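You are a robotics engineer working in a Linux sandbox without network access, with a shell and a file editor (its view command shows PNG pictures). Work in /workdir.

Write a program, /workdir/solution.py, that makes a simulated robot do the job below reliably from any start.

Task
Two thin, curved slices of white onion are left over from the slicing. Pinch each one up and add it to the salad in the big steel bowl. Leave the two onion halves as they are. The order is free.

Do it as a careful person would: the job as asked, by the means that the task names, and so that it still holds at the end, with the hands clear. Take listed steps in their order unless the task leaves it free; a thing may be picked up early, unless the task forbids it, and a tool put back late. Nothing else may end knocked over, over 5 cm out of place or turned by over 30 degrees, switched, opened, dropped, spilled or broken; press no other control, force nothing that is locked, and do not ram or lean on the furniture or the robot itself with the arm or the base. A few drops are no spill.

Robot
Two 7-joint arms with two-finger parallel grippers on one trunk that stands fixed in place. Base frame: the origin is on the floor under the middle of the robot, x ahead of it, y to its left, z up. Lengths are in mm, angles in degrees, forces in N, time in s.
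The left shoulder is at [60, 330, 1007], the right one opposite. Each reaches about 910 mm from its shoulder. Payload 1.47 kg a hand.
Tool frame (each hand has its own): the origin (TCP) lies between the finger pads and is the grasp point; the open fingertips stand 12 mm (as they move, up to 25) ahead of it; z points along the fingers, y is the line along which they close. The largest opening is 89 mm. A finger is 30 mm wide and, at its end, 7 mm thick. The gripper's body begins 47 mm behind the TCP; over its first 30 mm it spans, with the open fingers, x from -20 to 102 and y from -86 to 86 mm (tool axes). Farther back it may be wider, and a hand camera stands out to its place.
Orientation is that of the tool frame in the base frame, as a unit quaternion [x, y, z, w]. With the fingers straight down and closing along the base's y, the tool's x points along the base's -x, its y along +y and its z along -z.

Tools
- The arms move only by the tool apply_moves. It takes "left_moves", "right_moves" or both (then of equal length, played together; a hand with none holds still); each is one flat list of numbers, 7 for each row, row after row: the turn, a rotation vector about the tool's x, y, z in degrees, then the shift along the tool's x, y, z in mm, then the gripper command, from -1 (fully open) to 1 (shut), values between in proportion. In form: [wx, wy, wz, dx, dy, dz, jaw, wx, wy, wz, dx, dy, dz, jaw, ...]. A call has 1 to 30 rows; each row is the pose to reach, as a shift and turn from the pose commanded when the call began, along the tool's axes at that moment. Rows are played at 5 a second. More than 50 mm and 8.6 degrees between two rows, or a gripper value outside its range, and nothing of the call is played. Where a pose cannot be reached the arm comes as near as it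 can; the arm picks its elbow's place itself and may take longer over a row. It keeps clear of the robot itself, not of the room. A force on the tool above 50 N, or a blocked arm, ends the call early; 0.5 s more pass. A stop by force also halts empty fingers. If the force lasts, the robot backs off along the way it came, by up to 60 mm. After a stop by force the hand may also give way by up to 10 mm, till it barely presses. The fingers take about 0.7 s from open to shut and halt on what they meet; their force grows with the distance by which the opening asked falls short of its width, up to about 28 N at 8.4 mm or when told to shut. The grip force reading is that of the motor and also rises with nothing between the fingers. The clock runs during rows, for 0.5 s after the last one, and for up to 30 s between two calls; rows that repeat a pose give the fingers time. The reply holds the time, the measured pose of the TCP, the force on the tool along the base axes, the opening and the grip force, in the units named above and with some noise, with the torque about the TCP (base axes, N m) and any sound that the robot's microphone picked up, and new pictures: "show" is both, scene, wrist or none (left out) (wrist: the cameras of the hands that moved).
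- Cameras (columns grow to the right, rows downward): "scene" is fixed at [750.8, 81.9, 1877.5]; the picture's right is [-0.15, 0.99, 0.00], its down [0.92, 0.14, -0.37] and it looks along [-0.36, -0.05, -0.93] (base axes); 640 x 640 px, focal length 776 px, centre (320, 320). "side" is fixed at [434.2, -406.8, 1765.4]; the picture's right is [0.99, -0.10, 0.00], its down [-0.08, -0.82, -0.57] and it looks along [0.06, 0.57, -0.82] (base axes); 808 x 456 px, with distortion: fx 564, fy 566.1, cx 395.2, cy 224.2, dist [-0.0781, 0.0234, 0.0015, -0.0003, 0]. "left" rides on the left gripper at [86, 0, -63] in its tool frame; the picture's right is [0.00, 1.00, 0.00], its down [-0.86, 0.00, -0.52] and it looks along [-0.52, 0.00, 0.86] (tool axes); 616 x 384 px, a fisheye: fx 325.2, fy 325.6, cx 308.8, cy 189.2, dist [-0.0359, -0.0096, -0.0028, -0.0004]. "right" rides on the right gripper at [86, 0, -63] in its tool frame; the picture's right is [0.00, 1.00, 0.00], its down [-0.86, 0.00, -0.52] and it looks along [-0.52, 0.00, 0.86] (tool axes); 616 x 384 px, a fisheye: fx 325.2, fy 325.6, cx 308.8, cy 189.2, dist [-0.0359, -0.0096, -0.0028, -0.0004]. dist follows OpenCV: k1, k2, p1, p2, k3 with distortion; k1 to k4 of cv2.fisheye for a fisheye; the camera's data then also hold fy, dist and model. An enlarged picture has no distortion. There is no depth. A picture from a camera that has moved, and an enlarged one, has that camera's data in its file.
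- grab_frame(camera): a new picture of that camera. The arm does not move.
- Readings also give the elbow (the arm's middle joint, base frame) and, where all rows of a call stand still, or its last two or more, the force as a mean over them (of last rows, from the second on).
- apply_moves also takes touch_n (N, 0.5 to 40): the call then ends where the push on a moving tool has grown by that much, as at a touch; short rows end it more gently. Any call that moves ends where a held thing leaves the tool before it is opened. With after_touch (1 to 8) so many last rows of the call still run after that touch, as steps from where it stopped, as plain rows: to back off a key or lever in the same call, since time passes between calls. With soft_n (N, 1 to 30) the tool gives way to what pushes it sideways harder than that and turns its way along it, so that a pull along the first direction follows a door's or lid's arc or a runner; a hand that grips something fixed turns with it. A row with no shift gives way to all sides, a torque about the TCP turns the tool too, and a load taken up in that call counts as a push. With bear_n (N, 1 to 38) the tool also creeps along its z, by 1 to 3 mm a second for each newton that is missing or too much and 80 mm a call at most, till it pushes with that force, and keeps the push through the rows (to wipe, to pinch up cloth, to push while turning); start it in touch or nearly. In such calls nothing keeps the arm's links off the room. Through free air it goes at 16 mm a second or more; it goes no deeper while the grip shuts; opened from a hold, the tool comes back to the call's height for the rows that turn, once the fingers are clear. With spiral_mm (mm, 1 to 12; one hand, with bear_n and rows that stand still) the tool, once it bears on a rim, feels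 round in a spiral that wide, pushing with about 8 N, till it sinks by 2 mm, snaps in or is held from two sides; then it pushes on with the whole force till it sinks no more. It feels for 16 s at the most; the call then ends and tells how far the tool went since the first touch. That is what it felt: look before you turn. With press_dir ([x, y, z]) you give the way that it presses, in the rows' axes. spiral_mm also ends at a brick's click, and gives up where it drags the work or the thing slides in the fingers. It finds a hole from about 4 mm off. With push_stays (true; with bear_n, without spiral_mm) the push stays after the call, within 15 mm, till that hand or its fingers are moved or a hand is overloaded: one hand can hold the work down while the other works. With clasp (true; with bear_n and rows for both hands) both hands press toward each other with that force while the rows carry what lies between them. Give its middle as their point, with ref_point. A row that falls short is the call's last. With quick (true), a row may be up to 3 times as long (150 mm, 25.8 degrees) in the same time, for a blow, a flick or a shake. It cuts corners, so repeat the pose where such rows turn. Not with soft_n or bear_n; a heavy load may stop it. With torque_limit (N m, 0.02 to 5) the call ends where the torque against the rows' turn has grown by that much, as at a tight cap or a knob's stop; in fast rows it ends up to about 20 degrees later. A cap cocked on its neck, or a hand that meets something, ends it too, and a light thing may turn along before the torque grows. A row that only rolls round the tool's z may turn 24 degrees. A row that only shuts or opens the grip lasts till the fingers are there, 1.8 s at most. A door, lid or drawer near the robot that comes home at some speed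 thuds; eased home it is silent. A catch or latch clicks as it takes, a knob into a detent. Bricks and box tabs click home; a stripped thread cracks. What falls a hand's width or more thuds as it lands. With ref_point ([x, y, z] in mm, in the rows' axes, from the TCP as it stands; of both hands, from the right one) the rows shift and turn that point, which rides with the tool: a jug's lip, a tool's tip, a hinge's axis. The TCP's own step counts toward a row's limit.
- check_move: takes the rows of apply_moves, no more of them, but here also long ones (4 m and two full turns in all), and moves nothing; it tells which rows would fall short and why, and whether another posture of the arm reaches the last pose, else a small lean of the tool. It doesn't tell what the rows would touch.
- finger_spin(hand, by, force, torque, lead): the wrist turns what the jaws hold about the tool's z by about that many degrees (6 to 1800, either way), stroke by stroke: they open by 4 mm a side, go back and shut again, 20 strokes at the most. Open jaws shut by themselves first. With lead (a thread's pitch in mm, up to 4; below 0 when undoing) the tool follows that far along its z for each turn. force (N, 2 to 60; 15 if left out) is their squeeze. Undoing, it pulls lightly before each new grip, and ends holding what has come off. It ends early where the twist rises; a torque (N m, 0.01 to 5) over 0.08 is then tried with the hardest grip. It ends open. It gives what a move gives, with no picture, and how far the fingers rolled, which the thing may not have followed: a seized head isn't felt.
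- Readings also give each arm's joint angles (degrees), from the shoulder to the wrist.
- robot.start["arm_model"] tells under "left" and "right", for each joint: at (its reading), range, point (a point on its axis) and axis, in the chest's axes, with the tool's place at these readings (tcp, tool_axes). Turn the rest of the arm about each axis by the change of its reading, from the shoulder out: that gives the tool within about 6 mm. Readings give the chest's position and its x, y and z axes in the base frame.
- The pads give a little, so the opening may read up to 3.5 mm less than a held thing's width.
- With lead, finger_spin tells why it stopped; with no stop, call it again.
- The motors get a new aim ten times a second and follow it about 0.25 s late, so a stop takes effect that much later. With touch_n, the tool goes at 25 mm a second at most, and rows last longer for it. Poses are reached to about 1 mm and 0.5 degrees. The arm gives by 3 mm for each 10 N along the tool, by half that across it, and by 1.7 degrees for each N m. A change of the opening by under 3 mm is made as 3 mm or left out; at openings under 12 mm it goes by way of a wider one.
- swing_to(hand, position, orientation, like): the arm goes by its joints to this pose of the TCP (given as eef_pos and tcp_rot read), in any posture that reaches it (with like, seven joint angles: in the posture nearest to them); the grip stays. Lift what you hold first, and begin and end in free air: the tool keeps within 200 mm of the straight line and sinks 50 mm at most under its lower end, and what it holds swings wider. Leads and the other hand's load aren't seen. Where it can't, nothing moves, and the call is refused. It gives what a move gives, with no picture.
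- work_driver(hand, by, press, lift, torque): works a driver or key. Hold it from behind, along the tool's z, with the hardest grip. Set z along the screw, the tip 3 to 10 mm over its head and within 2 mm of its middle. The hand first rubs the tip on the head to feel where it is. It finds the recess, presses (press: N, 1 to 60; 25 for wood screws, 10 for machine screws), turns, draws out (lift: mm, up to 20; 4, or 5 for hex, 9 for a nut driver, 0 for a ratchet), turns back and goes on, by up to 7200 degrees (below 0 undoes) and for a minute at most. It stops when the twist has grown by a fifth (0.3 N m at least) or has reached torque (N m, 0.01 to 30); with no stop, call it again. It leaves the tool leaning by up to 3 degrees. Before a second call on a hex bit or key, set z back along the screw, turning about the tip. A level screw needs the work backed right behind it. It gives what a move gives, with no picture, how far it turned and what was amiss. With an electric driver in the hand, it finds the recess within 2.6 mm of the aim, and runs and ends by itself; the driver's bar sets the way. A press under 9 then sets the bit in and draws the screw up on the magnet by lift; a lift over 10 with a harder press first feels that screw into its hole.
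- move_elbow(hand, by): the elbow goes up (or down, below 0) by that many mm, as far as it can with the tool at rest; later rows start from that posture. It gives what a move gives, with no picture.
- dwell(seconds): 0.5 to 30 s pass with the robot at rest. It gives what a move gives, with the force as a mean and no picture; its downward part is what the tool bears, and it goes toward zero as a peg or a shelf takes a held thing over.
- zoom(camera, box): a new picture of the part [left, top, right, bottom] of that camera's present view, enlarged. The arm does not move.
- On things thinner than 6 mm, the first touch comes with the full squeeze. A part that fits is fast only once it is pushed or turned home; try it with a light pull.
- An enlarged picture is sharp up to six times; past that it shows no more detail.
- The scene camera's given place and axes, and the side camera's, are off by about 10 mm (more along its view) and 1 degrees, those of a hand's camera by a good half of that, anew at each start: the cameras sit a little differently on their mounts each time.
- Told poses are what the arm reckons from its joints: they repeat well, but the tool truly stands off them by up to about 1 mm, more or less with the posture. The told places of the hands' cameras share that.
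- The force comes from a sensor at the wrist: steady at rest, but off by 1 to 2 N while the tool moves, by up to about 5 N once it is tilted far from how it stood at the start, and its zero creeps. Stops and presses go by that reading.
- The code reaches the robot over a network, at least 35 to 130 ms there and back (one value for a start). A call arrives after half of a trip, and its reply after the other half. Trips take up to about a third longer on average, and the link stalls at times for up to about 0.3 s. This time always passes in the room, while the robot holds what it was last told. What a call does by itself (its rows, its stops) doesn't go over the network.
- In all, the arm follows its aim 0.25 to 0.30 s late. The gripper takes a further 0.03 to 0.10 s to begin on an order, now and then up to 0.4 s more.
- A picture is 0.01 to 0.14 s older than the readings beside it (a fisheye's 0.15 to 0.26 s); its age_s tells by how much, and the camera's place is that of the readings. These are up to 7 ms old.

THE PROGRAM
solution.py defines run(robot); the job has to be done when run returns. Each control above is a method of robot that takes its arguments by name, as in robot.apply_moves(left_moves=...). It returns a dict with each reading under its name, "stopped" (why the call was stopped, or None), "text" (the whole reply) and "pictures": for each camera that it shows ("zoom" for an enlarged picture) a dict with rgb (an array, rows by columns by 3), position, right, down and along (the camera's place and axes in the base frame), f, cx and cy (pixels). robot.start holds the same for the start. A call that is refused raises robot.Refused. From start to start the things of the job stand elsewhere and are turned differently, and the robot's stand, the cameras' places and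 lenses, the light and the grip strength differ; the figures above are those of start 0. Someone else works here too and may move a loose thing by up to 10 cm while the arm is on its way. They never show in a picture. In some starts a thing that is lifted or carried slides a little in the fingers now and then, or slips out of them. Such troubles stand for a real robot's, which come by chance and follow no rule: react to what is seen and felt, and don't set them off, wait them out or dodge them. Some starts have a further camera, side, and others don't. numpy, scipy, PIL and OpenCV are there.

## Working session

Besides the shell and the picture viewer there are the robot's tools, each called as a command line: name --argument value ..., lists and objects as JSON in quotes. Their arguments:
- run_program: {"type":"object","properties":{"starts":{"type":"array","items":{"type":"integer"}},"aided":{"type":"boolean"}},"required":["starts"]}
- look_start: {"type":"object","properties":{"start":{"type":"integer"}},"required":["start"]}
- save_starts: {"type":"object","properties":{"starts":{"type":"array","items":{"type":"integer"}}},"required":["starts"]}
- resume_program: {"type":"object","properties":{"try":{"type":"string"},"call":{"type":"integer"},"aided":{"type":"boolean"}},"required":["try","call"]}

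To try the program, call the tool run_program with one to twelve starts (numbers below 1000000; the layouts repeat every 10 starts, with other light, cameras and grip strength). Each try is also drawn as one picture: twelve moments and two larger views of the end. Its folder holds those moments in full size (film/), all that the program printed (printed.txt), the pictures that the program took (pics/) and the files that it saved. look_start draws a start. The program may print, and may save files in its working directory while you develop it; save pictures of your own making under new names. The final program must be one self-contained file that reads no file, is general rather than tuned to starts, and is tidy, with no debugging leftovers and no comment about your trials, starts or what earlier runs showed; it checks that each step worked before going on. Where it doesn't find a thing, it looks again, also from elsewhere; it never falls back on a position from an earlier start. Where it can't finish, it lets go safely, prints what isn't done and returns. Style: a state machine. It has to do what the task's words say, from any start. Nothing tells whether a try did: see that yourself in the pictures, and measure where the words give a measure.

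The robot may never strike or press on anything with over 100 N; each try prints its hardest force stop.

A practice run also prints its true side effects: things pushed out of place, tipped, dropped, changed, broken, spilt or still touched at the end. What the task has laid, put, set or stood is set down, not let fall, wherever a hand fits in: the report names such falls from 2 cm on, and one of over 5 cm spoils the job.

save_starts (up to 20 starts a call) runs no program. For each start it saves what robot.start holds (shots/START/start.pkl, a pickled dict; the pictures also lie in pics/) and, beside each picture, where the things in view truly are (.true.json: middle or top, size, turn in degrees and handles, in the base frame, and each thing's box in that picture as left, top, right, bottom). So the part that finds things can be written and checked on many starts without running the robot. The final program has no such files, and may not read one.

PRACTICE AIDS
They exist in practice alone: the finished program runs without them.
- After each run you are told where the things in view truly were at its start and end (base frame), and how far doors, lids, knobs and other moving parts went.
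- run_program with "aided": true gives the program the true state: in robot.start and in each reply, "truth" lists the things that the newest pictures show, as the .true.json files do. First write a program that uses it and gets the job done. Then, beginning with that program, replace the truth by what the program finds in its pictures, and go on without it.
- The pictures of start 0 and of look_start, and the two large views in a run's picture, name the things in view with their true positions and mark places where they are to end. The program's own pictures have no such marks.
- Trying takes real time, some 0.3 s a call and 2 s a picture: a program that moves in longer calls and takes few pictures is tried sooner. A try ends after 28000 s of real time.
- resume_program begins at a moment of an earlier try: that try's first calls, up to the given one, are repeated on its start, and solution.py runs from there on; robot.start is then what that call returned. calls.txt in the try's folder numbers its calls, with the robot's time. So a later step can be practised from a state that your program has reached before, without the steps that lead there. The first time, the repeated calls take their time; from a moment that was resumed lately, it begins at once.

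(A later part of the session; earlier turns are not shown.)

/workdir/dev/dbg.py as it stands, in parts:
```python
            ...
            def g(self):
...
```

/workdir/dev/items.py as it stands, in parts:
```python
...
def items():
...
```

```bash
cd /workdir; for s in 31 32 33 34 35 36; do echo == $s; grep -m1 -B9 "stopped in row 1 " runs/021_start$s/log.txt | sed 's/ j7.*//; s/^ *//' | cut -c1-100 | awk 'NR==1||NR>4'; done
```

```text
== 31
t48.1 r n1 [684.4, -13.0, 907.1] F[-0.4, -0.1, -0.3] ask12 w12.0 g0.0
t51.7 r n1 [684.4, -13.0, 907.1] F[-0.2, -0.1, -0.2] ask11 w11.3 g0.3
t52.5 r n1 [684.4, -13.0, 907.1] F[-0.3, -0.1, -0.2] ask11 w11.3 g0.5
t53.4 r n1 [684.4, -13.0, 907.1] F[-0.3, -0.1, -0.2] ask11 w11.3 g0.7
t54.2 r n1 [684.4, -13.0, 907.1] F[-0.3, -0.1, -0.1] ask11 w11.3 g0.5
t55.2 r n1 [684.4, -13.0, 907.1] F[-0.3, -0.1, 0.0] ask18 w17.9 g0.0
t56.8 r n1 [684.4, -13.0, 907.1] F[-0.4, -0.1, 0.0] ask10 w10.3 g0.1
== 32
t62.9 r n1 [648.5, -99.3, 908.4] F[-0.1, -0.2, -0.1] ask11 w11.1 g0.8
t66.6 r n1 [648.5, -99.3, 908.4] F[-0.2, 0.1, 0.0] ask11 w11.1 g0.0
t67.4 r n1 [648.5, -99.3, 908.4] F[0.1, 0.3, -0.1] ask11 w11.1 g0.4
t68.2 r n1 [648.5, -99.3, 908.4] F[0.2, 0.3, 0.0] ask11 w11.1 g0.6
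t69.2 r n1 [648.5, -99.3, 908.4] F[-0.1, 0.1, -0.1] ask18 w18.5 g0.0
t70.3 r n1 [648.5, -99.3, 908.4] F[0.0, 0.0, 0.1] ask10 w10.4 g9.9
t71.1 r n1 [648.6, -99.4, 908.4] F[-0.1, 0.3, -0.2] ask10 w10.4 g0.8
== 33
t50.5 r n1 [654.1, -78.2, 906.2] F[0.0, 0.1, 0.1] ask12 w12.1 g0.1
t54.2 r n1 [654.1, -78.2, 906.2] F[0.1, 0.1, 0.1] ask11 w11.3 g0.5
t55.0 r n1 [654.1, -78.2, 906.2] F[0.1, 0.2, 0.2] ask11 w11.3 g0.5
t55.8 r n1 [654.1, -78.2, 906.2] F[0.1, 0.2, 0.1] ask11 w11.3 g0.6
t56.6 r n1 [654.1, -78.2, 906.2] F[0.1, 0.3, 0.1] ask11 w11.3 g0.5
t57.6 r n1 [654.1, -78.2, 906.2] F[0.1, 0.1, 0.1] ask18 w17.9 g0.0
t59.3 r n1 [654.1, -78.2, 906.2] F[0.1, 0.1, 0.1] ask10 w9.8 g8.0
== 34
t43.9 r n1 [614.9, -198.8, 907.2] F[0.2, 0.3, 0.0] ask13 w12.7 g0.0
t47.6 r n1 [614.9, -198.8, 907.3] F[0.3, 0.4, 0.0] ask12 w11.9 g0.5
t48.4 r n1 [614.9, -198.8, 907.3] F[0.4, 0.3, 0.1] ask12 w11.9 g0.7
t49.2 r n1 [614.9, -198.8, 907.3] F[0.4, 0.3, 0.1] ask12 w11.9 g0.4
t50.2 r n1 [614.9, -198.8, 907.3] F[0.2, 0.2, -0.1] ask18 w18.1 g0.0
t51.8 r n1 [614.9, -198.8, 907.3] F[0.2, 0.3, -0.1] ask11 w17.6 g0.0
t52.3 r n1 [614.9, -198.8, 907.2] F[0.4, 0.3, -0.1] ask11 w18.1 g2.2
== 35
t51.0 r n1 [686.6, -40.5, 907.6] F[-0.1, 0.3, 0.2] ask11 w11.2 g0.6
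t55.2 r n1 [686.6, -40.5, 907.6] F[-0.2, 0.4, 0.3] ask10 w9.9 g0.7
t56.0 r n1 [686.6, -40.5, 907.6] F[-0.1, 0.3, 0.3] ask10 w9.9 g0.6
t56.8 r n1 [686.6, -40.5, 907.6] F[-0.2, 0.5, 0.3] ask10 w9.9 g0.4
t57.9 r n1 [686.6, -40.5, 907.7] F[-0.2, 0.4, 0.2] ask18 w18.0 g0.1
t59.4 r n1 [686.6, -40.5, 907.6] F[-0.1, 0.4, 0.3] ask9 w7.9 g0.0
t59.9 r n1 [686.6, -40.5, 907.7] F[-0.2, 0.3, 0.3] ask9 w9.2 g0.1
== 36
t51.8 r n1 [723.6, -225.3, 907.4] F[0.1, -0.1, -0.4] ask11 w11.2 g0.6
t55.8 r n1 [723.6, -225.3, 907.4] F[0.3, -0.2, -0.4] ask11 w11.2 g0.1
t56.6 r n1 [723.6, -225.3, 907.4] F[0.2, 0.0, -0.4] ask11 w11.2 g0.8
t57.5 r n1 [723.6, -225.3, 907.4] F[0.1, 0.0, -0.4] ask11 w11.2 g0.5
t58.4 r n1 [723.6, -225.3, 907.4] F[0.1, 0.0, -0.3] ask11 w11.2 g0.7
t59.4 r n1 [723.6, -225.3, 907.4] F[0.1, 0.0, -0.4] ask18 w18.3 g0.0
t61.2 r n1 [723.6, -225.3, 907.4] F[0.2, -0.1, -0.4] ask10 w9.9 g0.1
```

```bash
cd /workdir; cat > dev/cl.py <<'EOF'
import re,glob,sys,collections,numpy as np
rows=[]
for f in sorted(sum([glob.glob(f'/workdir/runs/{a}*/log.txt') for a in sys.argv[1:]],[])):
    L=[m.groups() for m in (re.match(r'\s+t([\d.]+) \w n(\d+) .* ask(\d+) w([\d.]+) g([\d.]+)',l) for l in open(f)) if m]
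    L=[(float(t),int(n),int(a),float(w),float(g)) for t,n,a,w,g in L]
    for i in range(1,len(L)-3):
        if L[i][2]<16 and L[i-1][2]>=16:
            nxt=[x for x in L[i+1:i+5] if x[2]==L[i][2]]
            rows.append((f.split('/')[3][-2:],L[i][2],round(L[i][0]-L[i-1][0],1),L[i][3],L[i][4],[x[3] for x in nxt],[x[4] for x in nxt]))
E=collections.defaultdict(list)
for r in rows:
    if max([r[4]]+r[6])<=.3 and r[2]<1.35: E[r[1]].append(r[3])
for a in sorted(E): print('empty',a,len(E[a]),sorted(collections.Counter(np.round(E[a],1).tolist()).items()))
print('contact, short call:',' '.join(f'{r[1]}/{r[3]}/{np.mean([r[4]]+r[6]):.1f}' for r in sorted(rows,key=lambda r:(r[1],r[3])) if max([r[4]]+r[6])>.3 and r[2]<1.35 and r[0] not in('38','39')))
for r in rows:
    if r[2]>=1.35 or max([r[4]]+r[6])>5: print(r)
EOF
python3 dev/cl.py 021 | cut -c1-1200 | head -60
```

```text
empty 9 11 [(8.8, 1), (9.2, 1), (9.5, 4), (9.7, 4), (10.0, 1)]
empty 10 37 [(8.8, 2), (9.2, 1), (9.5, 5), (9.7, 9), (9.9, 10), (10.0, 9), (10.3, 1)]
empty 11 38 [(10.3, 6), (10.5, 2), (10.7, 1), (10.8, 20), (10.9, 1), (11.2, 4), (11.5, 1), (11.7, 3)]
empty 12 69 [(11.5, 15), (11.6, 1), (11.7, 16), (11.8, 3), (11.9, 2), (12.0, 15), (12.1, 11), (12.3, 4), (12.4, 1), (12.5, 1)]
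empty 13 64 [(12.3, 7), (12.5, 6), (12.7, 7), (12.8, 29), (12.9, 10), (13.2, 3), (13.3, 1), (13.6, 1)]
empty 14 47 [(13.5, 12), (13.6, 8), (13.7, 2), (14.0, 14), (14.1, 8), (14.3, 3)]
empty 15 64 [(14.3, 6), (14.5, 5), (14.7, 18), (14.8, 24), (14.9, 3), (15.1, 1), (15.2, 3), (15.5, 1), (15.6, 3)]
contact, short call: 8/8.4/3.7 8/8.4/15.1 8/8.7/2.9 8/8.7/3.3 8/8.8/2.7 8/8.8/3.4 9/8.7/13.6 9/9.9/2.9 10/10.3/1.0 10/10.3/0.5 10/10.3/3.1 10/10.3/1.4 10/10.4/5.4 10/10.4/1.4 10/10.4/2.9 10/10.4/1.7 10/10.5/1.7 10/10.5/1.0 10/10.5/0.9 10/10.5/0.7 10/10.8/0.7 10/10.8/0.6 10/10.9/3.2 10/10.9/2.8 10/11.1/3.8 10/11.1/3.2 11/11.1/0.9 11/11.1/0.3 11/11.1/0.8 11/11.2/0.6 11/11.2/0.7 11/11.2/0.6 11/11.2/0.9 11/11.2/0.7 11/11.3/0.7 11/11.3/1.0 11/11.3/0.2 11/11.3/0.5 11/11.5/4.5 11/11.5/1.2 11/11.5/0.4 11/11.5/1.5 11/11.6/0.6 11/11.7/2.3 11/12.0/1.3 11/12.0/1.9 11/12.0/0.8 11/12.1/1.5 12/11.9/0.5 12/12.0/0.3 12/12.0/0.4 12/12.1/1.0 12/12.1/0.5 12/12.5/0.7 12/12.6/0.8 12/12.6/0.4
('31', 10, 1.6, 10.3, 0.1, [], [])
('31', 14, 1.4, 14.0, 0.0, [14.0, 14.0, 14.0, 14.0], [0.2, 0.1, 0.1, 0.0])
('31', 9, 1.2, 8.7, 27.0, [9.7], [0.1])
('31', 10, 1.5, 9.2, 22.2, [9.9], [0.0])
('32', 10, 1.1, 10.4, 9.9, [10.4], [0.8])
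('32', 14, 1.4, 14.1, 0.0, [14.1, 14.1, 14.1, 14.1], [0.0, 0.0, 0.1, 0.1])
('32', 11, 1.0, 11.5, 7.7, [11.1], [1.3])
('33', 10, 1.7, 9.8, 8.0, [], [])
('34', 11, 1.6, 17.6, 0.0, [18.1], [2.2])
('34', 14, 1.4, 14.0, 0.0, [14.0, 14.0, 14.0, 14.0], [0.1, 0.0, 0.0, 0.1])
('35', 9, 1.5, 7.9, 0.0, [9.2], [0.1])
('35', 8, 1.0, 8.4, 16.0, [7.9, 7.9, 7.9, 7.9], [14.6, 15.4, 14.6, 15.1])
('36', 14, 1.4, 14.0, 0.1, [14.0, 14.0, 14.0, 14.0], [0.2, 0.0, 0.0, 0.1])
('36', 10, 1.8, 9.9, 0.1, [], [])
('36', 14, 1.5, 13.6, 0.0, [13.6, 13.6, 13.6, 13.6], [0.1, 0.2, 0.0, 0.1])
('36', 14, 1.5, 14.0, 0.1, [14.0, 14.0, 14.0, 14.0], [0.2, 0.0, 0.1, 0.1])
('37', 14, 1.4, 14.0, 0.0, [14.0, 14.0, 14.0, 14.0], [0.0, 0.0, 0.0, 0.0])
('38', 14, 1.5, 14.1, 0.0, [14.1, 14.1, 14.1, 14.1], [0.1, 0.1, 0.1, 0.0])
('38', 10, 1.8, 9.9, 0.0, [9.9, 9.9, 9.9, 9.9], [0.1, 0.0, 0.1, 0.0])
('38', 11, 1.6, 10.8, 0.1, [10.8, 10.8, 10.8, 10.8], [0.0, 0.1, 0.1, 0.0])
('38', 14, 1.4, 13.6, 0.0, [13.6, 13.6, 13.6, 13.6], [0.0, 0.1, 0.0, 0.0])
('38', 10, 1.5, 10.3, 0.0, [10.3, 10.3, 10.3, 10.3], [0.2, 0.1, 0.1, 0.1])
('38', 11, 1.7, 11.2, 0.1, [11.2, 11.2, 11.2, 11.2], [0.0, 0.0, 0.0, 0.1])
('38', 14, 1.5, 14.1, 0.1, [14.1, 14.1, 14.1, 14.1], [0.0, 0.0, 0.1, 0.1])
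('38', 14, 1.5, 13.6, 0.0, [13.6, 13.6, 13.6, 13.6], [0.2, 0.1, 0.1, 0.0])
('38', 14, 1.4, 14.1, 0.1, [14.1, 14.1, 14.1, 14.1], [0.0, 0.1, 0.0, 0.0])
('38', 12, 1.7, 12.3, 0.0, [12.3, 12.3, 12.3, 12.3], [0.1, 0.1, 0.0, 0.1])
('38', 14, 1.5, 14.1, 0.0, [14.1, 14.1, 14.1, 14.1], [0.1, 0.2, 0.0, 0.0])
('38', 14, 1.5, 13.6, 0.1, [13.6, 13.6, 13.6, 13.6], [0.0, 0.0, 0.0, 0.1])
('38', 11, 1.6, 11.2, 0.1, [11.2, 11.2, 11.2, 11.2], [0.2, 0.1, 0.1, 0.2])
('38', 14, 1.4, 14.1, 0.1, [14.1, 14.1, 14.1, 14.1], [0.0, 0.1, 0.1, 0.1])
('38', 14, 1.4, 13.6, 0.2, [13.6, 13.6, 13.6, 13.6], [0.0, 0.1, 0.1, 0.1])
('38', 11, 1.7, 10.3, 0.2, [10.3, 10.3, 10.3, 10.3], [0.1, 0.0, 0.0, 0.1])
('38', 10, 1.4, 9.7, 0.0, [9.7, 9.7, 9.7, 9.7], [0.0, 0.0, 0.1, 0.1])
('38', 11, 2.0, 10.8, 0.8, [10.8, 10.8, 10.8, 10.8], [0.0, 0.3, 0.1, 0.5])
('38', 11, 1.7, 10.8, 0.0, [11.2, 11.2, 11.2, 11.2], [0.1, 0.0, 0.0, 0.0])
('38', 14, 1.4, 14.1, 0.1, [14.1, 14.1, 14.1, 14.1], [0.1, 0.1, 0.2, 0.0])
('38', 10, 1.6, 10.3, 0.1, [10.3, 10.3, 10.3], [0.0, 0.0, 0.1])
('39', 12, 1.7, 12.0, 0.1, [12.0, 12.0, 12.0, 12.0], [0.1, 0.1, 0.0, 0.0])
('39', 11, 1.5, 10.5, 0.0, [10.5, 10.5, 10.5, 10.5], [0.1, 0.1, 0.1, 0.0])
('39', 10, 1.4, 10.0, 0.1, [10.0, 10.0, 10.0, 10.0], [0.2, 0.1, 0.1, 0.4])
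('39', 10, 1.7, 10.5, 0.1, [10.5, 10.5, 10.5, 10.5], [0.1, 0.1, 0.0, 0.0])
('39', 11, 1.5, 11.2, 0.1, [11.2, 11.2, 11.2, 11.2], [0.1, 0.1, 0.1, 0.1])
('39', 11, 1.5, 10.5, 0.1, [10.5, 10.5, 10.5, 10.5], [0.1, 0.0, 0.0, 0.0])
('39', 9, 1.7, 9.5, 0.3, [9.5, 9.5, 9.5, 9.5], [0.1, 0.6, 0.3, 0.5])
('39', 9, 1.7, 8.8, 1.8, [8.8, 8.8, 8.8, 8.8], [1.6, 1.8, 1.6, 1.4])
('39', 8, 1.7, 8.0, 0.0, [8.0, 8.0, 8.0, 8.0], [0.1, 0.1, 0.0, 0.1])
('39', 8, 1.8, 7.5, 0.1, [7.5, 7.5, 7.5, 7.5], [0.1, 0.0, 0.1, 0.1])
('39', 8, 1.5, 8.0, 0.0, [7.5, 7.5, 7.5, 7.5], [0.1, 0.0, 0.2, 0.1])
('39', 8, 1.7, 7.5, 0.1, [7.5, 7.5, 7.5, 7.5], [0.0, 0.1, 0.1, 0.0])
('39', 8, 1.7, 8.8, 1.4, [8.8, 8.8, 8.8, 8.8], [1.9, 2.0, 2.2, 1.8])
('39', 8, 1.7, 7.5, 0.0, [7.5, 7.5, 7.5, 7.5], [0.0, 0.1, 0.1, 0.0])
```

```bash
cd /workdir; cat > solution.py <<'EOF'
import numpy as np
def run(robot):
    r = robot.start; L = []
    def go(w, n=1):
        nonlocal r
        t = r['time_s']
        r = robot.apply_moves(right_moves=[0, 0, 0, 0, 0, 0, 1 - 2 * w / 89] * n)
        return f"{r['right_width']}" + ('*' if r['time_s'] - t > 1.3 else '')
    for loose in (17, 17.5, 22):
        for ask in np.arange(12.5, 9.9, -.25):
            out = []
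            for k in range(5):
                go(loose); out.append(go(ask))
            L.append(f'{loose} {ask:.2f}: ' + ' '.join(out))
    for a, b in [(11, 11.5), (11, 12), (11, 12.5), (12, 11.5), (12, 11), (10, 10.5), (10, 11), (13, 12), (13, 11.5), (14, 13), (14, 12.5), (14, 12)]:
        out = []
        for k in range(3):
            go(19); out.append(go(a) + '>' + go(b))
        L.append(f'{a}>{b}: ' + ' '.join(out))
    open('log.txt', 'w').write('\n'.join(L))
EOF
```

```text
(no output)
```

run_program --starts '[4]'

```text
start 4: the program ran to its end; ended at 429 s after 438 calls; force stops 0; side effects: none; picture: runs/022_start4/film.png
truly, at the start (base frame, mm): slice of onion middle [619.0, -209.0, 883.0], turned -110.0 degrees; big steel salad bowl middle [440.0, 70.0, 929.0], turned -90.0 degrees; slice of onion middle [623.0, -74.0, 883.0], turned 112.0 degrees; slice of tomato middle [365.0, 74.0, 921.0], turned -80.0 degrees; slice of tomato middle [409.0, 97.0, 919.0], turned -89.0 degrees; slice of tomato middle [374.0, 75.0, 916.0], turned -90.0 degrees; slice of tomato middle [441.0, 86.0, 918.0], turned -89.0 degrees; strip of chilli middle [427.0, 119.0, 916.0], turned -74.0 degrees; slice of tomato middle [395.0, 69.0, 910.0], turned -90.0 degrees; slice of tomato middle [415.0, 29.0, 917.0], turned -91.0 degrees; slice of tomato middle [387.0, -8.0, 926.0], turned -90.0 degrees; slice of tomato middle [430.0, 134.0, 919.0], turned -88.0 degrees; strip of chilli middle [365.0, 24.0, 918.0], turned -78.0 degrees; slice of tomato middle [406.0, 107.0, 911.0], turned -89.0 degrees; strip of chilli middle [436.0, 108.0, 914.0], turned -92.0 degrees; pinch of chopped herbs middle [363.0, 60.0, 917.0], turned -88.0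 degrees
truly, at the end (base frame, mm): slice of onion middle [619.0, -209.0, 883.0], turned -110.0 degrees; big steel salad bowl middle [440.0, 70.0, 929.0], turned -90.0 degrees; slice of onion middle [623.0, -74.0, 883.0], turned 112.0 degrees; slice of tomato middle [365.0, 74.0, 921.0], turned -80.0 degrees; slice of tomato middle [409.0, 97.0, 919.0], turned -89.0 degrees; slice of tomato middle [374.0, 75.0, 916.0], turned -90.0 degrees; slice of tomato middle [441.0, 86.0, 918.0], turned -89.0 degrees; strip of chilli middle [427.0, 119.0, 916.0], turned -74.0 degrees; slice of tomato middle [395.0, 69.0, 910.0], turned -90.0 degrees; slice of tomato middle [415.0, 29.0, 917.0], turned -91.0 degrees; slice of tomato middle [387.0, -8.0, 926.0], turned -90.0 degrees; slice of tomato middle [430.0, 134.0, 919.0], turned -88.0 degrees; strip of chilli middle [365.0, 24.0, 918.0], turned -78.0 degrees; slice of tomato middle [406.0, 107.0, 911.0], turned -89.0 degrees; strip of chilli middle [436.0, 108.0, 914.0], turned -92.0 degrees; pinch of chopped herbs middle [363.0, 60.0, 917.0], turned -88.0 degrees
```

```bash
cd /workdir; cat runs/022_start4/log.txt
```

```text
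17 12.50: 12.9 12.9 12.9 12.9 12.9
17 12.25: 12.0 12.0 12.0 12.0 12.0
17 12.00: 12.0 12.0 12.0 12.0 12.0
17 11.75: 12.0 12.0 12.0 12.0 12.0
17 11.50: 12.0 12.0 12.0 12.0 12.0
17 11.25: 10.9 10.9* 10.9 10.9 10.9
17 11.00: 10.9 10.9 10.9 10.9 10.9
17 10.75: 10.9 10.9 10.9 10.9 10.9
17 10.50: 10.9 10.9 10.9 10.9 10.9
17 10.25: 9.5 9.5 10.4 10.4 10.4
17 10.00: 9.2 10.1 10.1 10.1 10.1
17.5 12.50: 12.0 12.0 12.0 12.0 12.0
17.5 12.25: 12.0 12.0 12.0 12.0 12.0
17.5 12.00: 12.0 12.0 12.0 12.0 12.0
17.5 11.75: 12.0 12.0 12.0 12.0 12.0
17.5 11.50: 11.2 11.2 11.2 11.2 11.2
17.5 11.25: 11.2 11.2 11.2 11.2 11.2
17.5 11.00: 11.2 11.2 11.2 11.2 11.2
17.5 10.75: 11.2 11.2 11.2 11.2 11.2
17.5 10.50: 10.1 10.1 10.1 10.1 10.1
17.5 10.25: 10.1 10.1 10.1 10.1 10.1
17.5 10.00: 10.1 10.1 10.1 10.1 10.1
22 12.50: 12.0 12.0 12.0 12.0 12.0
22 12.25: 12.0 12.0 12.0 12.0 12.0
22 12.00: 12.0 12.0 12.0 12.0 12.0
22 11.75: 12.0 12.0 12.0 12.0 12.0
22 11.50: 11.2 11.2 11.2 11.2 11.2
22 11.25: 11.2 11.2 11.2 11.2 11.2
22 11.00: 11.2 11.2 11.2 11.2 11.2
22 10.75: 11.2 11.2 11.2 11.2 11.2
22 10.50: 10.1 10.1 10.1 10.1 10.1
22 10.25: 10.1 10.1 10.1 10.1 10.1
22 10.00: 10.1 10.1 10.1 10.1 10.1
11>11.5: 11.2>11.2 11.2>11.2 11.2>11.2
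11>12: 11.2>11.2 11.2>11.2 11.2>11.2
11>12.5: 11.2>11.2 11.2>11.2 11.2>11.2
12>11.5: 12.0>12.0 12.0>12.0 12.0>12.0
12>11: 12.0>11.2* 12.0>11.2* 12.0>11.2*
10>10.5: 10.1>10.1 10.1>10.1 10.1>10.1
10>11: 10.1>10.1 10.1>10.1 10.1>10.1
13>12: 13.2>13.2 13.2>13.2 13.2>13.2
13>11.5: 13.2>11.5* 12.9>11.5* 12.3>10.9*
14>13: 14.0>14.0 14.0>14.0 14.0>14.0
14>12.5: 14.0>14.0 14.0>14.0 14.0>14.0
14>12: 14.0>10.9 14.0>10.9* 14.0>10.9*
```

```bash
cd /workdir; ls; ls dev; cat dev/build.sh; cat dev/mot.py
```

```text
__pycache__
dev
pics
runs
shots
solution.py
start0
v
base.py
build.sh
cam.py
cl.py
data.py
dbg.py
e1.py
e10.py
e11.py
e12.py
e2.py
e3.py
e4.py
e5.py
e6.py
e7.py
e8.py
e9.py
items.py
ld.py
mont.py
mot.py
mot_v1.py
sol.py
st.sh
t1.py
t2.py
t3.py
t4.py
t5.py
t6.py
t7.py
vis.py
vv.py
vw.py
#!/bin/bash
cd /workdir; cat dev/vis.py dev/mot.py > dev/sol.py
if [ "$1" = final ]; then cp dev/sol.py solution.py; else cat dev/sol.py dev/dbg.py > solution.py; fi
python3 -m py_compile solution.py && wc -l solution.py


# ---------------------------------------------------------------- moving

# yaw: the way that the hand camera faces; tilt: the way that the fingers lean, as long as the lean's angle
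Pose = namedtuple('Pose', 'position yaw tilt')

WRIST_BACK, WRIST_INWARD, WRIST_REACH = 247.0, 76.0, 641.0   # the wrist's place from the TCP, and from the shoulder
TWIST_LIMIT = 25.0              # the last joint ends where the camera faces this near to straight outward
DESCENT_OPENING, LOOSE_OPENING, HOLD_OPENING, RELEASE_OPENING = 30.0, 18.0, 11.0, 22.0
PINCH_FORCE, HOLD_FORCE = .6, .22                           # least grip force to lift a slice, and to count it as held
PINCH_GAP = 1.0                                             # of the TCP over where the fingertips touch the table
TRAVEL_HEIGHT = BOWL_HEIGHT + 40                            # of the fingertips over the table
BOWL_MARGIN = 12.0

# Boxes in the tool frame that hold the half-shut hand: fingers, links, body, camera and its counterpart.
HAND_BOXES = [((-15, 15), (-25, 25), (0, 24)), ((-17, 17), (-45, 45), (-30, 0)), ((-25, 25), (-70, 70), (-150, -30)),
              ((25, 102), (-17, 17), (-90, -47)), ((-70, -25), (-25, 25), (-125, -75))]
HAND_POINTS = np.concatenate([lattice(*[np.linspace(*span, 4) for span in box]).reshape(-1, 3) for box in HAND_BOXES])


class Slipped(Exception):
    """The slice has left the fingers."""


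class Blocked(Exception):
    """The hand did not get where it was sent."""


def rotation_of(yaw, tilt):
    lean = Rotation.from_rotvec([tilt[1], -tilt[0], 0], degrees=True)
    return lean * Rotation.from_euler('yz', [180, yaw], degrees=True)


def lowest_tip(rotation, opening):
    """How far the fingers' lowest corner stands under the TCP."""
    corners = lattice([-15, 15], [-opening / 2 - 7, opening / 2 + 7], [tip_length(opening)]).reshape(-1, 3)
    return -rotation.apply(corners)[:, 2].min()


def raised(pose, by):
    return pose._replace(position=pose.position + (0, 0, by))


def between(a, b, share):
    return Pose(*(np.add(u, np.subtract(v, u) * share) for u, v in zip(a, b)))


class Hand:
    """One arm with its gripper and camera."""

    def __init__(self, robot, side):
        self.robot, self.side, self.reply = robot, side, robot.start
        self.shoulder = np.add(robot.start['chest position'], robot.start['arm_model'][side]['point'][1])
        self.outward = np.sign(self.shoulder[1])
        self.asked = FULL_OPENING
        self.open_pictures = [robot.start['pictures'][side]]
        self.camera_offset = np.zeros(3)

    def reading(self, name):
        return self.reply[f'{self.side}_{name}']

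    @property
    def position(self):
        return np.array(self.reading('eef_pos'))

    @property
    def rotation(self):
        return Rotation.from_quat(self.reading('tcp_rot'))

    @property
    def pose(self):
        fingers = self.rotation.apply((0, 0, 1))
        tilt = unit(bearing(fingers)) * np.degrees(np.arccos(np.clip(-fingers[2], -1, 1)))
        upright = rotation_of(0, (0, 0)) * rotation_of(0, tilt).inv() * self.rotation
        return Pose(self.position, bearing(upright.apply((-1, 0, 0))), tilt)

    @property
    def tip_height(self):
        return self.position[2] - lowest_tip(self.rotation, self.reading('width'))

    def azimuth(self, point):
        return bearing(np.subtract(point[:2], self.shoulder[:2]))

    def twist(self, pose):
        """The yaw counted from straight outward, which the last joint cannot turn through."""
        return (pose.yaw - self.azimuth(pose.position)) % 360

    def reaches(self, pose):
        wrist = pose.position - rotation_of(pose.yaw, pose.tilt).apply((0, 0, WRIST_BACK))
        wrist[:2] -= WRIST_INWARD * unit(self.azimuth(wrist))
        return distance(wrist, self.shoulder) < WRIST_REACH and TWIST_LIMIT <= self.twist(pose) <= 360 - TWIST_LIMIT

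    def pointing(self, target, yaw, away=0.0):
        """The most upright pose in reach whose fingertips point at a target from that much higher up."""
        for lean in range(0, 36):
            tilt = lean * unit(self.azimuth(target))
            fingers = rotation_of(yaw, tilt).apply((0, 0, 1))
            pose = Pose(target + fingers * (away / fingers[2] - tip_length(HOLD_OPENING)), yaw, tilt)
            if self.reaches(pose):
                return pose
        return None

    def play(self, rows, **options):
        """Play rows of turn and shift; tells whether a touch ended them."""
        jaw = 1 - 2 * self.asked / FULL_OPENING
        moves = [float(value) for row in rows for value in (*row, jaw)]
        self.reply = self.robot.apply_moves(**{f'{self.side}_moves': moves}, **options)
        stopped = self.reply['stopped']
        if stopped and 'held thing' in stopped:
            raise Slipped(stopped)
        if stopped and 'as much as was asked' not in stopped:
            raise Blocked(stopped)
        return bool(stopped)

    def move(self, goal, step=40.0, **options):
        """Go straight to a pose; tells whether a touch ended the move."""
        for _ in range(8):
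            start, back = self.pose, self.rotation.inv()
            turn = (wrapped(self.azimuth(goal.position) - self.azimuth(start.position))
                    + self.twist(goal) - self.twist(start))
            count = 1 + int(max(distance(goal.position, start.position) / step,
                                np.hypot(turn, distance(goal.tilt, start.tilt)) / 7))
            way = [between(start, goal._replace(yaw=start.yaw + turn), (k + 1) / count) for k in range(count)]
            rows = [(*(back * rotation_of(p.yaw, p.tilt)).as_rotvec(degrees=True),
                     *back.apply(p.position - start.position)) for p in way[:17]]
            if self.play(rows + rows[-1:], **options):
                return True
            if count <= 17:
                break
        if distance(self.position, goal.position) > 10:
            raise Blocked(f'the {self.side} hand fell short')
        return False

    def rise(self, by):
        """A short, exact step up from the pose last commanded."""
        shift = self.rotation.inv().apply((0, 0, by))
        self.play([(0, 0, 0, *(shift * share)) for share in (.5, 1)])

    def level(self, height):
        """Bring the TCP to a height more exactly than a single move does."""
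        for _ in range(10):
            if abs(height - self.position[2]) > .42:
                self.rise(.6 * (height - self.position[2]))

    def set_opening(self, opening):
        self.asked = opening
        self.play([(0,) * 6])

    def grip_force(self):
        """The mean of a few readings, since one is about as noisy as the grip is light."""
        forces = []
        for _ in range(4):
            self.play([(0,) * 6])
            forces.append(self.reading('grip_force'))
        return np.mean(forces)

    def photograph(self):
        """A new picture. The first ones that show the open fingers serve to place the camera."""
        picture = self.robot.grab_frame(camera=self.side)['pictures'][self.side]
        if self.reading('width') > FULL_OPENING - 2 and len(self.open_pictures) < 4:
            self.open_pictures.append(picture)
            self.camera_offset = camera_offset(self.open_pictures, self.position, self.rotation, self.reading('width'))
        return picture

    def look(self):
        picture = self.photograph()
        return View(picture, self.camera_offset)


# ---------------------------------------------------------------- planning

Grasp = namedtuple('Grasp', 'hand above down opening')


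def bowl_clearance(pose, bowl, table):
    points = pose.position + rotation_of(pose.yaw, pose.tilt).apply(HAND_POINTS)
    beside = distance(points[:, :2], bowl) - BOWL_RADIUS
    return np.maximum(beside, points[:, 2] - table - BOWL_HEIGHT).min()


def pinch_pose(onion, yaw, tilt, opening, table):
    """The pose in which the fingertips touch the table on both sides of a slice, square to its curve."""
    rotation = rotation_of(yaw, tilt)
    slope = rotation.apply((1, 0, 0))[2]
    bite = min(30, SLICE_HEIGHT / 2 / max(abs(slope), 1e-6))    # so much of a slanted pad meets the slice
    pad = rotation.apply((-np.sign(slope) * (15 - bite / 2), 0, tip_length(opening)))
    centre, across = onion.middle - ARC_RADIUS * unit(onion.heading), unit(yaw + 90)
    middle = centre + (ARC_RADIUS - bite / 15) * across * np.sign(across @ unit(onion.heading))
    return Pose(at_height(middle - pad[:2], table + lowest_tip(rotation, opening)), yaw, tilt)


def plan_grasp(hands, onion, bowl, table):
    """The squarest and most upright pinch that is in reach and clear of the bowl, or None."""
    options = lattice([0, -8, 8, -16, 16, -24, 24], np.arange(-16, 17, 2), [0, -1.5, 1.5, -3, 3]).reshape(-1, 3)
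    costs = abs(options) @ (.4, 1, 3)
    best, best_cost = None, np.inf
    for cost, (skew, pitch, roll) in sorted(zip(costs, map(tuple, options))):
        if cost >= best_cost:
            break
        opening = DESCENT_OPENING + .5 * abs(skew)
        for hand, yaw in product(hands, onion.heading + skew + np.array([-90, 90])):
            down = pinch_pose(onion, yaw, pitch * unit(yaw) + roll * unit(yaw + 90), opening, table)
            above = hand.reaches(raised(down, 5)) and hand.pointing(at_height(onion.middle, table), yaw, TRAVEL_HEIGHT)
            if not above:
                continue
            clearance = min(bowl_clearance(between(raised(down, 15), above, share), bowl, table)
                            for share in np.linspace(-.1, 1, 10))
            total = (cost + max(0, 40 - clearance) / 4 + abs(hand.twist(down) - hand.twist(hand.pose)) / 200
                     + distance(hand.shoulder[:2], onion.middle) / 500)
            if clearance > BOWL_MARGIN and total < best_cost:
                best, best_cost = Grasp(hand, above, down, opening), total
    return best


# ---------------------------------------------------------------- the job

SURE, LIKELY, HALF_HIDDEN = .68, .6, .4     # least match of a crescent
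LOOKOUT_HEIGHT = 1130.0
LOOKOUTS = [('right', (560, -170)), ('right', (560, -50)), ('right', (380, -200)), ('left', (560, 100)), ('left', (380, 200))]
MOST_STEPS = 120


class State(Enum):
    SURVEY = auto()
    SEARCH = auto()
    APPROACH = auto()
    DESCEND = auto()
    ALIGN = auto()
    PINCH = auto()
    LIFT = auto()
    CARRY = auto()
    LAY = auto()
    CHECK = auto()
    RECOVER = auto()
    FINISH = auto()


class Job:
    """Each state is the method of its name and returns the next state."""

    def __init__(self, robot):
        self.robot = robot
        self.hands = {side: Hand(robot, side) for side in ('left', 'right')}
        self.hand = self.hands['right']     # the one at work; the other is parked
        self.table = self.bowl = self.scene_error = None
        self.waiting = []                   # slices seen and not yet tried
        self.onion = self.grasp = self.pinch_height = self.free_force = None
        self.holding = False
        self.bowl_views = []
        self.laid = []                      # places where slices were let go
        self.in_bowl = 0

    def run(self):
        state = State.SURVEY
        for _ in range(MOST_STEPS):
            if state is State.FINISH:
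                break
            try:
                state = getattr(self, state.name.lower())()
            except (Slipped, Blocked, self.robot.Refused) as trouble:
                print(f'{state.name}: {trouble}')
                self.holding &= not isinstance(trouble, Slipped)
                state = State.RECOVER
        self.finish()

    # ---- helpers

    def park(self, hand):
        position = hand.shoulder + (220, 90 * hand.outward, 220)
        hand.move(Pose(position, hand.azimuth(position) + 50 * hand.outward, (0, 0)))

    def use(self, hand):
        if hand is not self.hand:
            self.park(self.hand)
            self.hand = hand

    def photograph_from(self, side, xy):
        self.use(self.hands[side])
        self.hand.move(Pose(at_height(xy, LOOKOUT_HEIGHT), 15 * self.hand.outward, (0, 0)))
        return self.hand.photograph()

    def withdraw(self):
        """Up to where the hand passes over the bowl."""
        hand = self.hand
        if hand.tip_height < self.table + TRAVEL_HEIGHT - 20:
            hand.rise(15)
            pose = hand.pose
            tips = at_height((pose.position + hand.rotation.apply((0, 0, 24)))[:2], self.table)
            hand.move(hand.pointing(tips, pose.yaw, TRAVEL_HEIGHT))

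    def update_bowl(self, view):
        """Find the bowl in a hand's view, else with the scene camera; tells whether it was seen."""
        bowl = find_bowl(view, self.table)
        if bowl is None:
            bowl = find_bowl(View(self.robot.grab_frame(camera='scene')['pictures']['scene']), self.table)
            if bowl is None:
                return False
            bowl = bowl - self.scene_error
            if distance(bowl, self.bowl) < 25:
                return True
        self.bowl = bowl
        return True

    def slices_in(self, view, middle, half, least):
        found = find_slices(view, middle, half, self.table, least)
        return [onion for onion in found if distance(onion.middle, self.bowl) > BOWL_RADIUS - 30]

    def aim(self):
        """The pinch pose for the slice as the hand sees it from close by, or None if it lies otherwise by now."""
        _, _, down, opening = self.grasp
        for onion in find_slices(self.hand.look(), self.onion.middle, 50, self.table, HALF_HIDDEN):
            turn = wrapped(onion.heading - self.onion.heading)
            if distance(onion.middle, self.onion.middle) < 20 and abs(turn) < 15:
                return pinch_pose(onion, down.yaw + turn, down.tilt, opening, self.table)
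        return None

    def close_to(self, opening):
        """The grip force at an opening, with fingertips that neither drag on the table nor ride up on the slice."""
        hand = self.hand
        for _ in range(5):
            hand.set_opening(LOOSE_OPENING if hand.asked < LOOSE_OPENING else hand.asked)
            hand.level(self.pinch_height)
            if hand.reading('force')[2] > self.free_force + 1:
                self.pinch_height += .5
                continue
            hand.set_opening(opening)
            force = hand.grip_force()
            if hand.reading('force')[2] < self.free_force + 1:
                return force
            self.pinch_height -= .4
        raise Blocked('the fingers do not get beside the slice')

    def inspect_bowl(self):
        """Look into the bowl from two places over it; tells whether it was found under the hand."""
        hand = self.hand
        for _ in range(3):
            bowl = self.bowl
            yaw = hand.azimuth(bowl) + np.clip(hand.twist(hand.pose), 90, 270)
            targets = at_height([bowl + 25 * unit(yaw) + aside * unit(yaw + 90) for aside in (-25, 25)], self.table + SALAD_HEIGHT)
            posts = [hand.pointing(target, yaw, TRAVEL_HEIGHT - SALAD_HEIGHT + 10) for target in targets]
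            self.bowl_views = []
            for post in sorted(posts, key=lambda post: distance(post.position, hand.position)):
                hand.move(post, step=30)
                self.bowl_views.append(hand.look())
            if self.update_bowl(self.bowl_views[-1]) and distance(self.bowl, bowl) < 20:
                return True
        return False

    # ---- states

    def survey(self):
        self.park(self.hands['left'])
        pictures = [self.photograph_from(*lookout) for lookout in LOOKOUTS[:2]]
        views = [View(picture, self.hand.camera_offset) for picture in pictures]
        self.table = table_height(views)
        start = self.robot.start['pictures']
        self.bowl = find_bowl(View(start['right'], self.hand.camera_offset), self.table)
        self.scene_error = find_bowl(View(start['scene']), self.table) - self.bowl
        for view in views:
            for onion in self.slices_in(view, *WORK_AREA, SURE):
                if all(distance(onion.middle, other.middle) > 25 for other in self.waiting):
                    self.waiting.append(onion)
        return State.SEARCH

    def search(self):
        for lookout in LOOKOUTS:
            if self.waiting:
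                break
            picture = self.photograph_from(*lookout)
            self.waiting = self.slices_in(View(picture, self.hand.camera_offset), *WORK_AREA, SURE)
        if not self.waiting:
            return State.FINISH
        self.onion = self.waiting.pop(0)
        return State.APPROACH

    def approach(self):
        for _ in range(4):
            grasp = plan_grasp(self.hands.values(), self.onion, self.bowl, self.table)
            if grasp is None:
                return State.SEARCH
            self.use(grasp.hand)
            self.hand.asked = FULL_OPENING
            self.hand.move(grasp.above)
            view = self.hand.look()
            self.update_bowl(view)
            found = self.slices_in(view, self.onion.middle, 160, SURE)
            if not found:
                return State.SEARCH
            self.onion = min(found, key=lambda onion: distance(onion.middle, self.onion.middle))
            self.grasp = plan_grasp([self.hand], self.onion, self.bowl, self.table)
            if (self.grasp and distance(self.grasp.above.position, grasp.above.position) < 25
                    and abs(wrapped(self.grasp.above.yaw - grasp.above.yaw)) < 25):
                return State.DESCEND
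        return State.SEARCH

    def descend(self):
        hand = self.hand
        hand.asked = self.grasp.opening
        if hand.move(raised(self.grasp.down, 20), step=20, touch_n=5):
            return State.RECOVER
        down = self.aim()
        if down is None or hand.move(raised(down, 10), step=5, touch_n=3):
            return State.RECOVER
        self.free_force = hand.reading('force')[2]
        if not hand.move(raised(down, -12), step=2, touch_n=2.5) or abs(hand.tip_height - self.table) > 10:
            return State.RECOVER
        self.table, self.pinch_height = hand.tip_height, hand.position[2] + PINCH_GAP
        hand.rise(2)
        return State.ALIGN

    def align(self):
        """A slice that lies askew would jam between the pads."""
        hand = self.hand
        for tolerance in (1.2, 1.2, 1.8, 2.5):
            down = self.aim()
            if down is None:
                break
            error = (down.position - hand.position)[:2]
            if np.linalg.norm(error) < tolerance and abs(wrapped(down.yaw - hand.pose.yaw)) < 3 * tolerance:
                return State.PINCH
            if abs(error @ unit(down.yaw + 90)) > 7:
                break
            hand.move(down._replace(position=at_height(down.position[:2], self.pinch_height + 1.5)), step=3)
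        return State.RECOVER

    def pinch(self):
        """Close by a millimetre more each time till the pads hold twice running; a hard grip would crush the slice."""
        for opening in range(15, 6, -1):
            if all(self.close_to(opening) > PINCH_FORCE for _ in range(2)):
                self.holding = True
                return State.LIFT
        return State.RECOVER

    def lift(self):
        hand = self.hand
        hand.rise(10)
        if hand.grip_force() < HOLD_FORCE:
            raise Slipped('the slice did not come up')
        hand.move(self.grasp.above, step=25)
        return State.CARRY

    def carry(self):
        if not self.inspect_bowl():
            return State.FINISH
        if self.hand.grip_force() < HOLD_FORCE:
            raise Slipped('the fingers are empty')
        return State.LAY

    def lay(self):
        hand, yaw = self.hand, self.hand.pose.yaw
        xy = square(self.bowl, 70, 1.5)
        heights = salad_heights(self.bowl_views, xy, self.table)

        def under(spot):
            return heights[(abs((xy - spot) @ unit(yaw)) < 32) & (abs((xy - spot) @ unit(yaw + 90)) < 14)]

        def cost(spot):
            crowding = sum(max(0, 30 - distance(spot, other)) for other in self.laid)
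            return np.percentile(under(spot), 97) - np.median(under(spot)) + crowding + distance(spot, self.bowl) / 8

        spot = min((self.bowl + a * unit(yaw) + b * unit(yaw + 90)
                    for a, b in product(range(-5, 16, 5), range(-30, 31, 5))), key=cost)
        low = hand.pointing(at_height(spot, np.percentile(under(spot), 97) + 4), yaw)
        if not hand.move(raised(low, 20), step=15, touch_n=4):
            hand.move(low, step=2, touch_n=2)
        hand.set_opening(RELEASE_OPENING)
        self.holding = False
        self.laid.append(spot)
        hand.rise(25)
        return State.CHECK

    def check(self):
        self.withdraw()
        self.hand.asked = FULL_OPENING
        if self.inspect_bowl():
            self.in_bowl = max(count_in_salad(view, self.bowl, self.table) for view in self.bowl_views)
        return State.FINISH if self.in_bowl >= SLICE_COUNT else State.SEARCH

    def recover(self):
        hand = self.hand
        if hand.asked < LOOSE_OPENING:
            hand.set_opening(RELEASE_OPENING)
        self.withdraw()
        hand.set_opening(FULL_OPENING)
        self.waiting = []
        return State.CHECK if distance(hand.position[:2], self.bowl) < BOWL_RADIUS + 30 else State.SEARCH

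    def finish(self):
        self.withdraw()
        self.park(self.hand)
        print(f'{self.in_bowl} of {SLICE_COUNT} slices seen in the bowl')


def run(robot):
    Job(robot).run()
```

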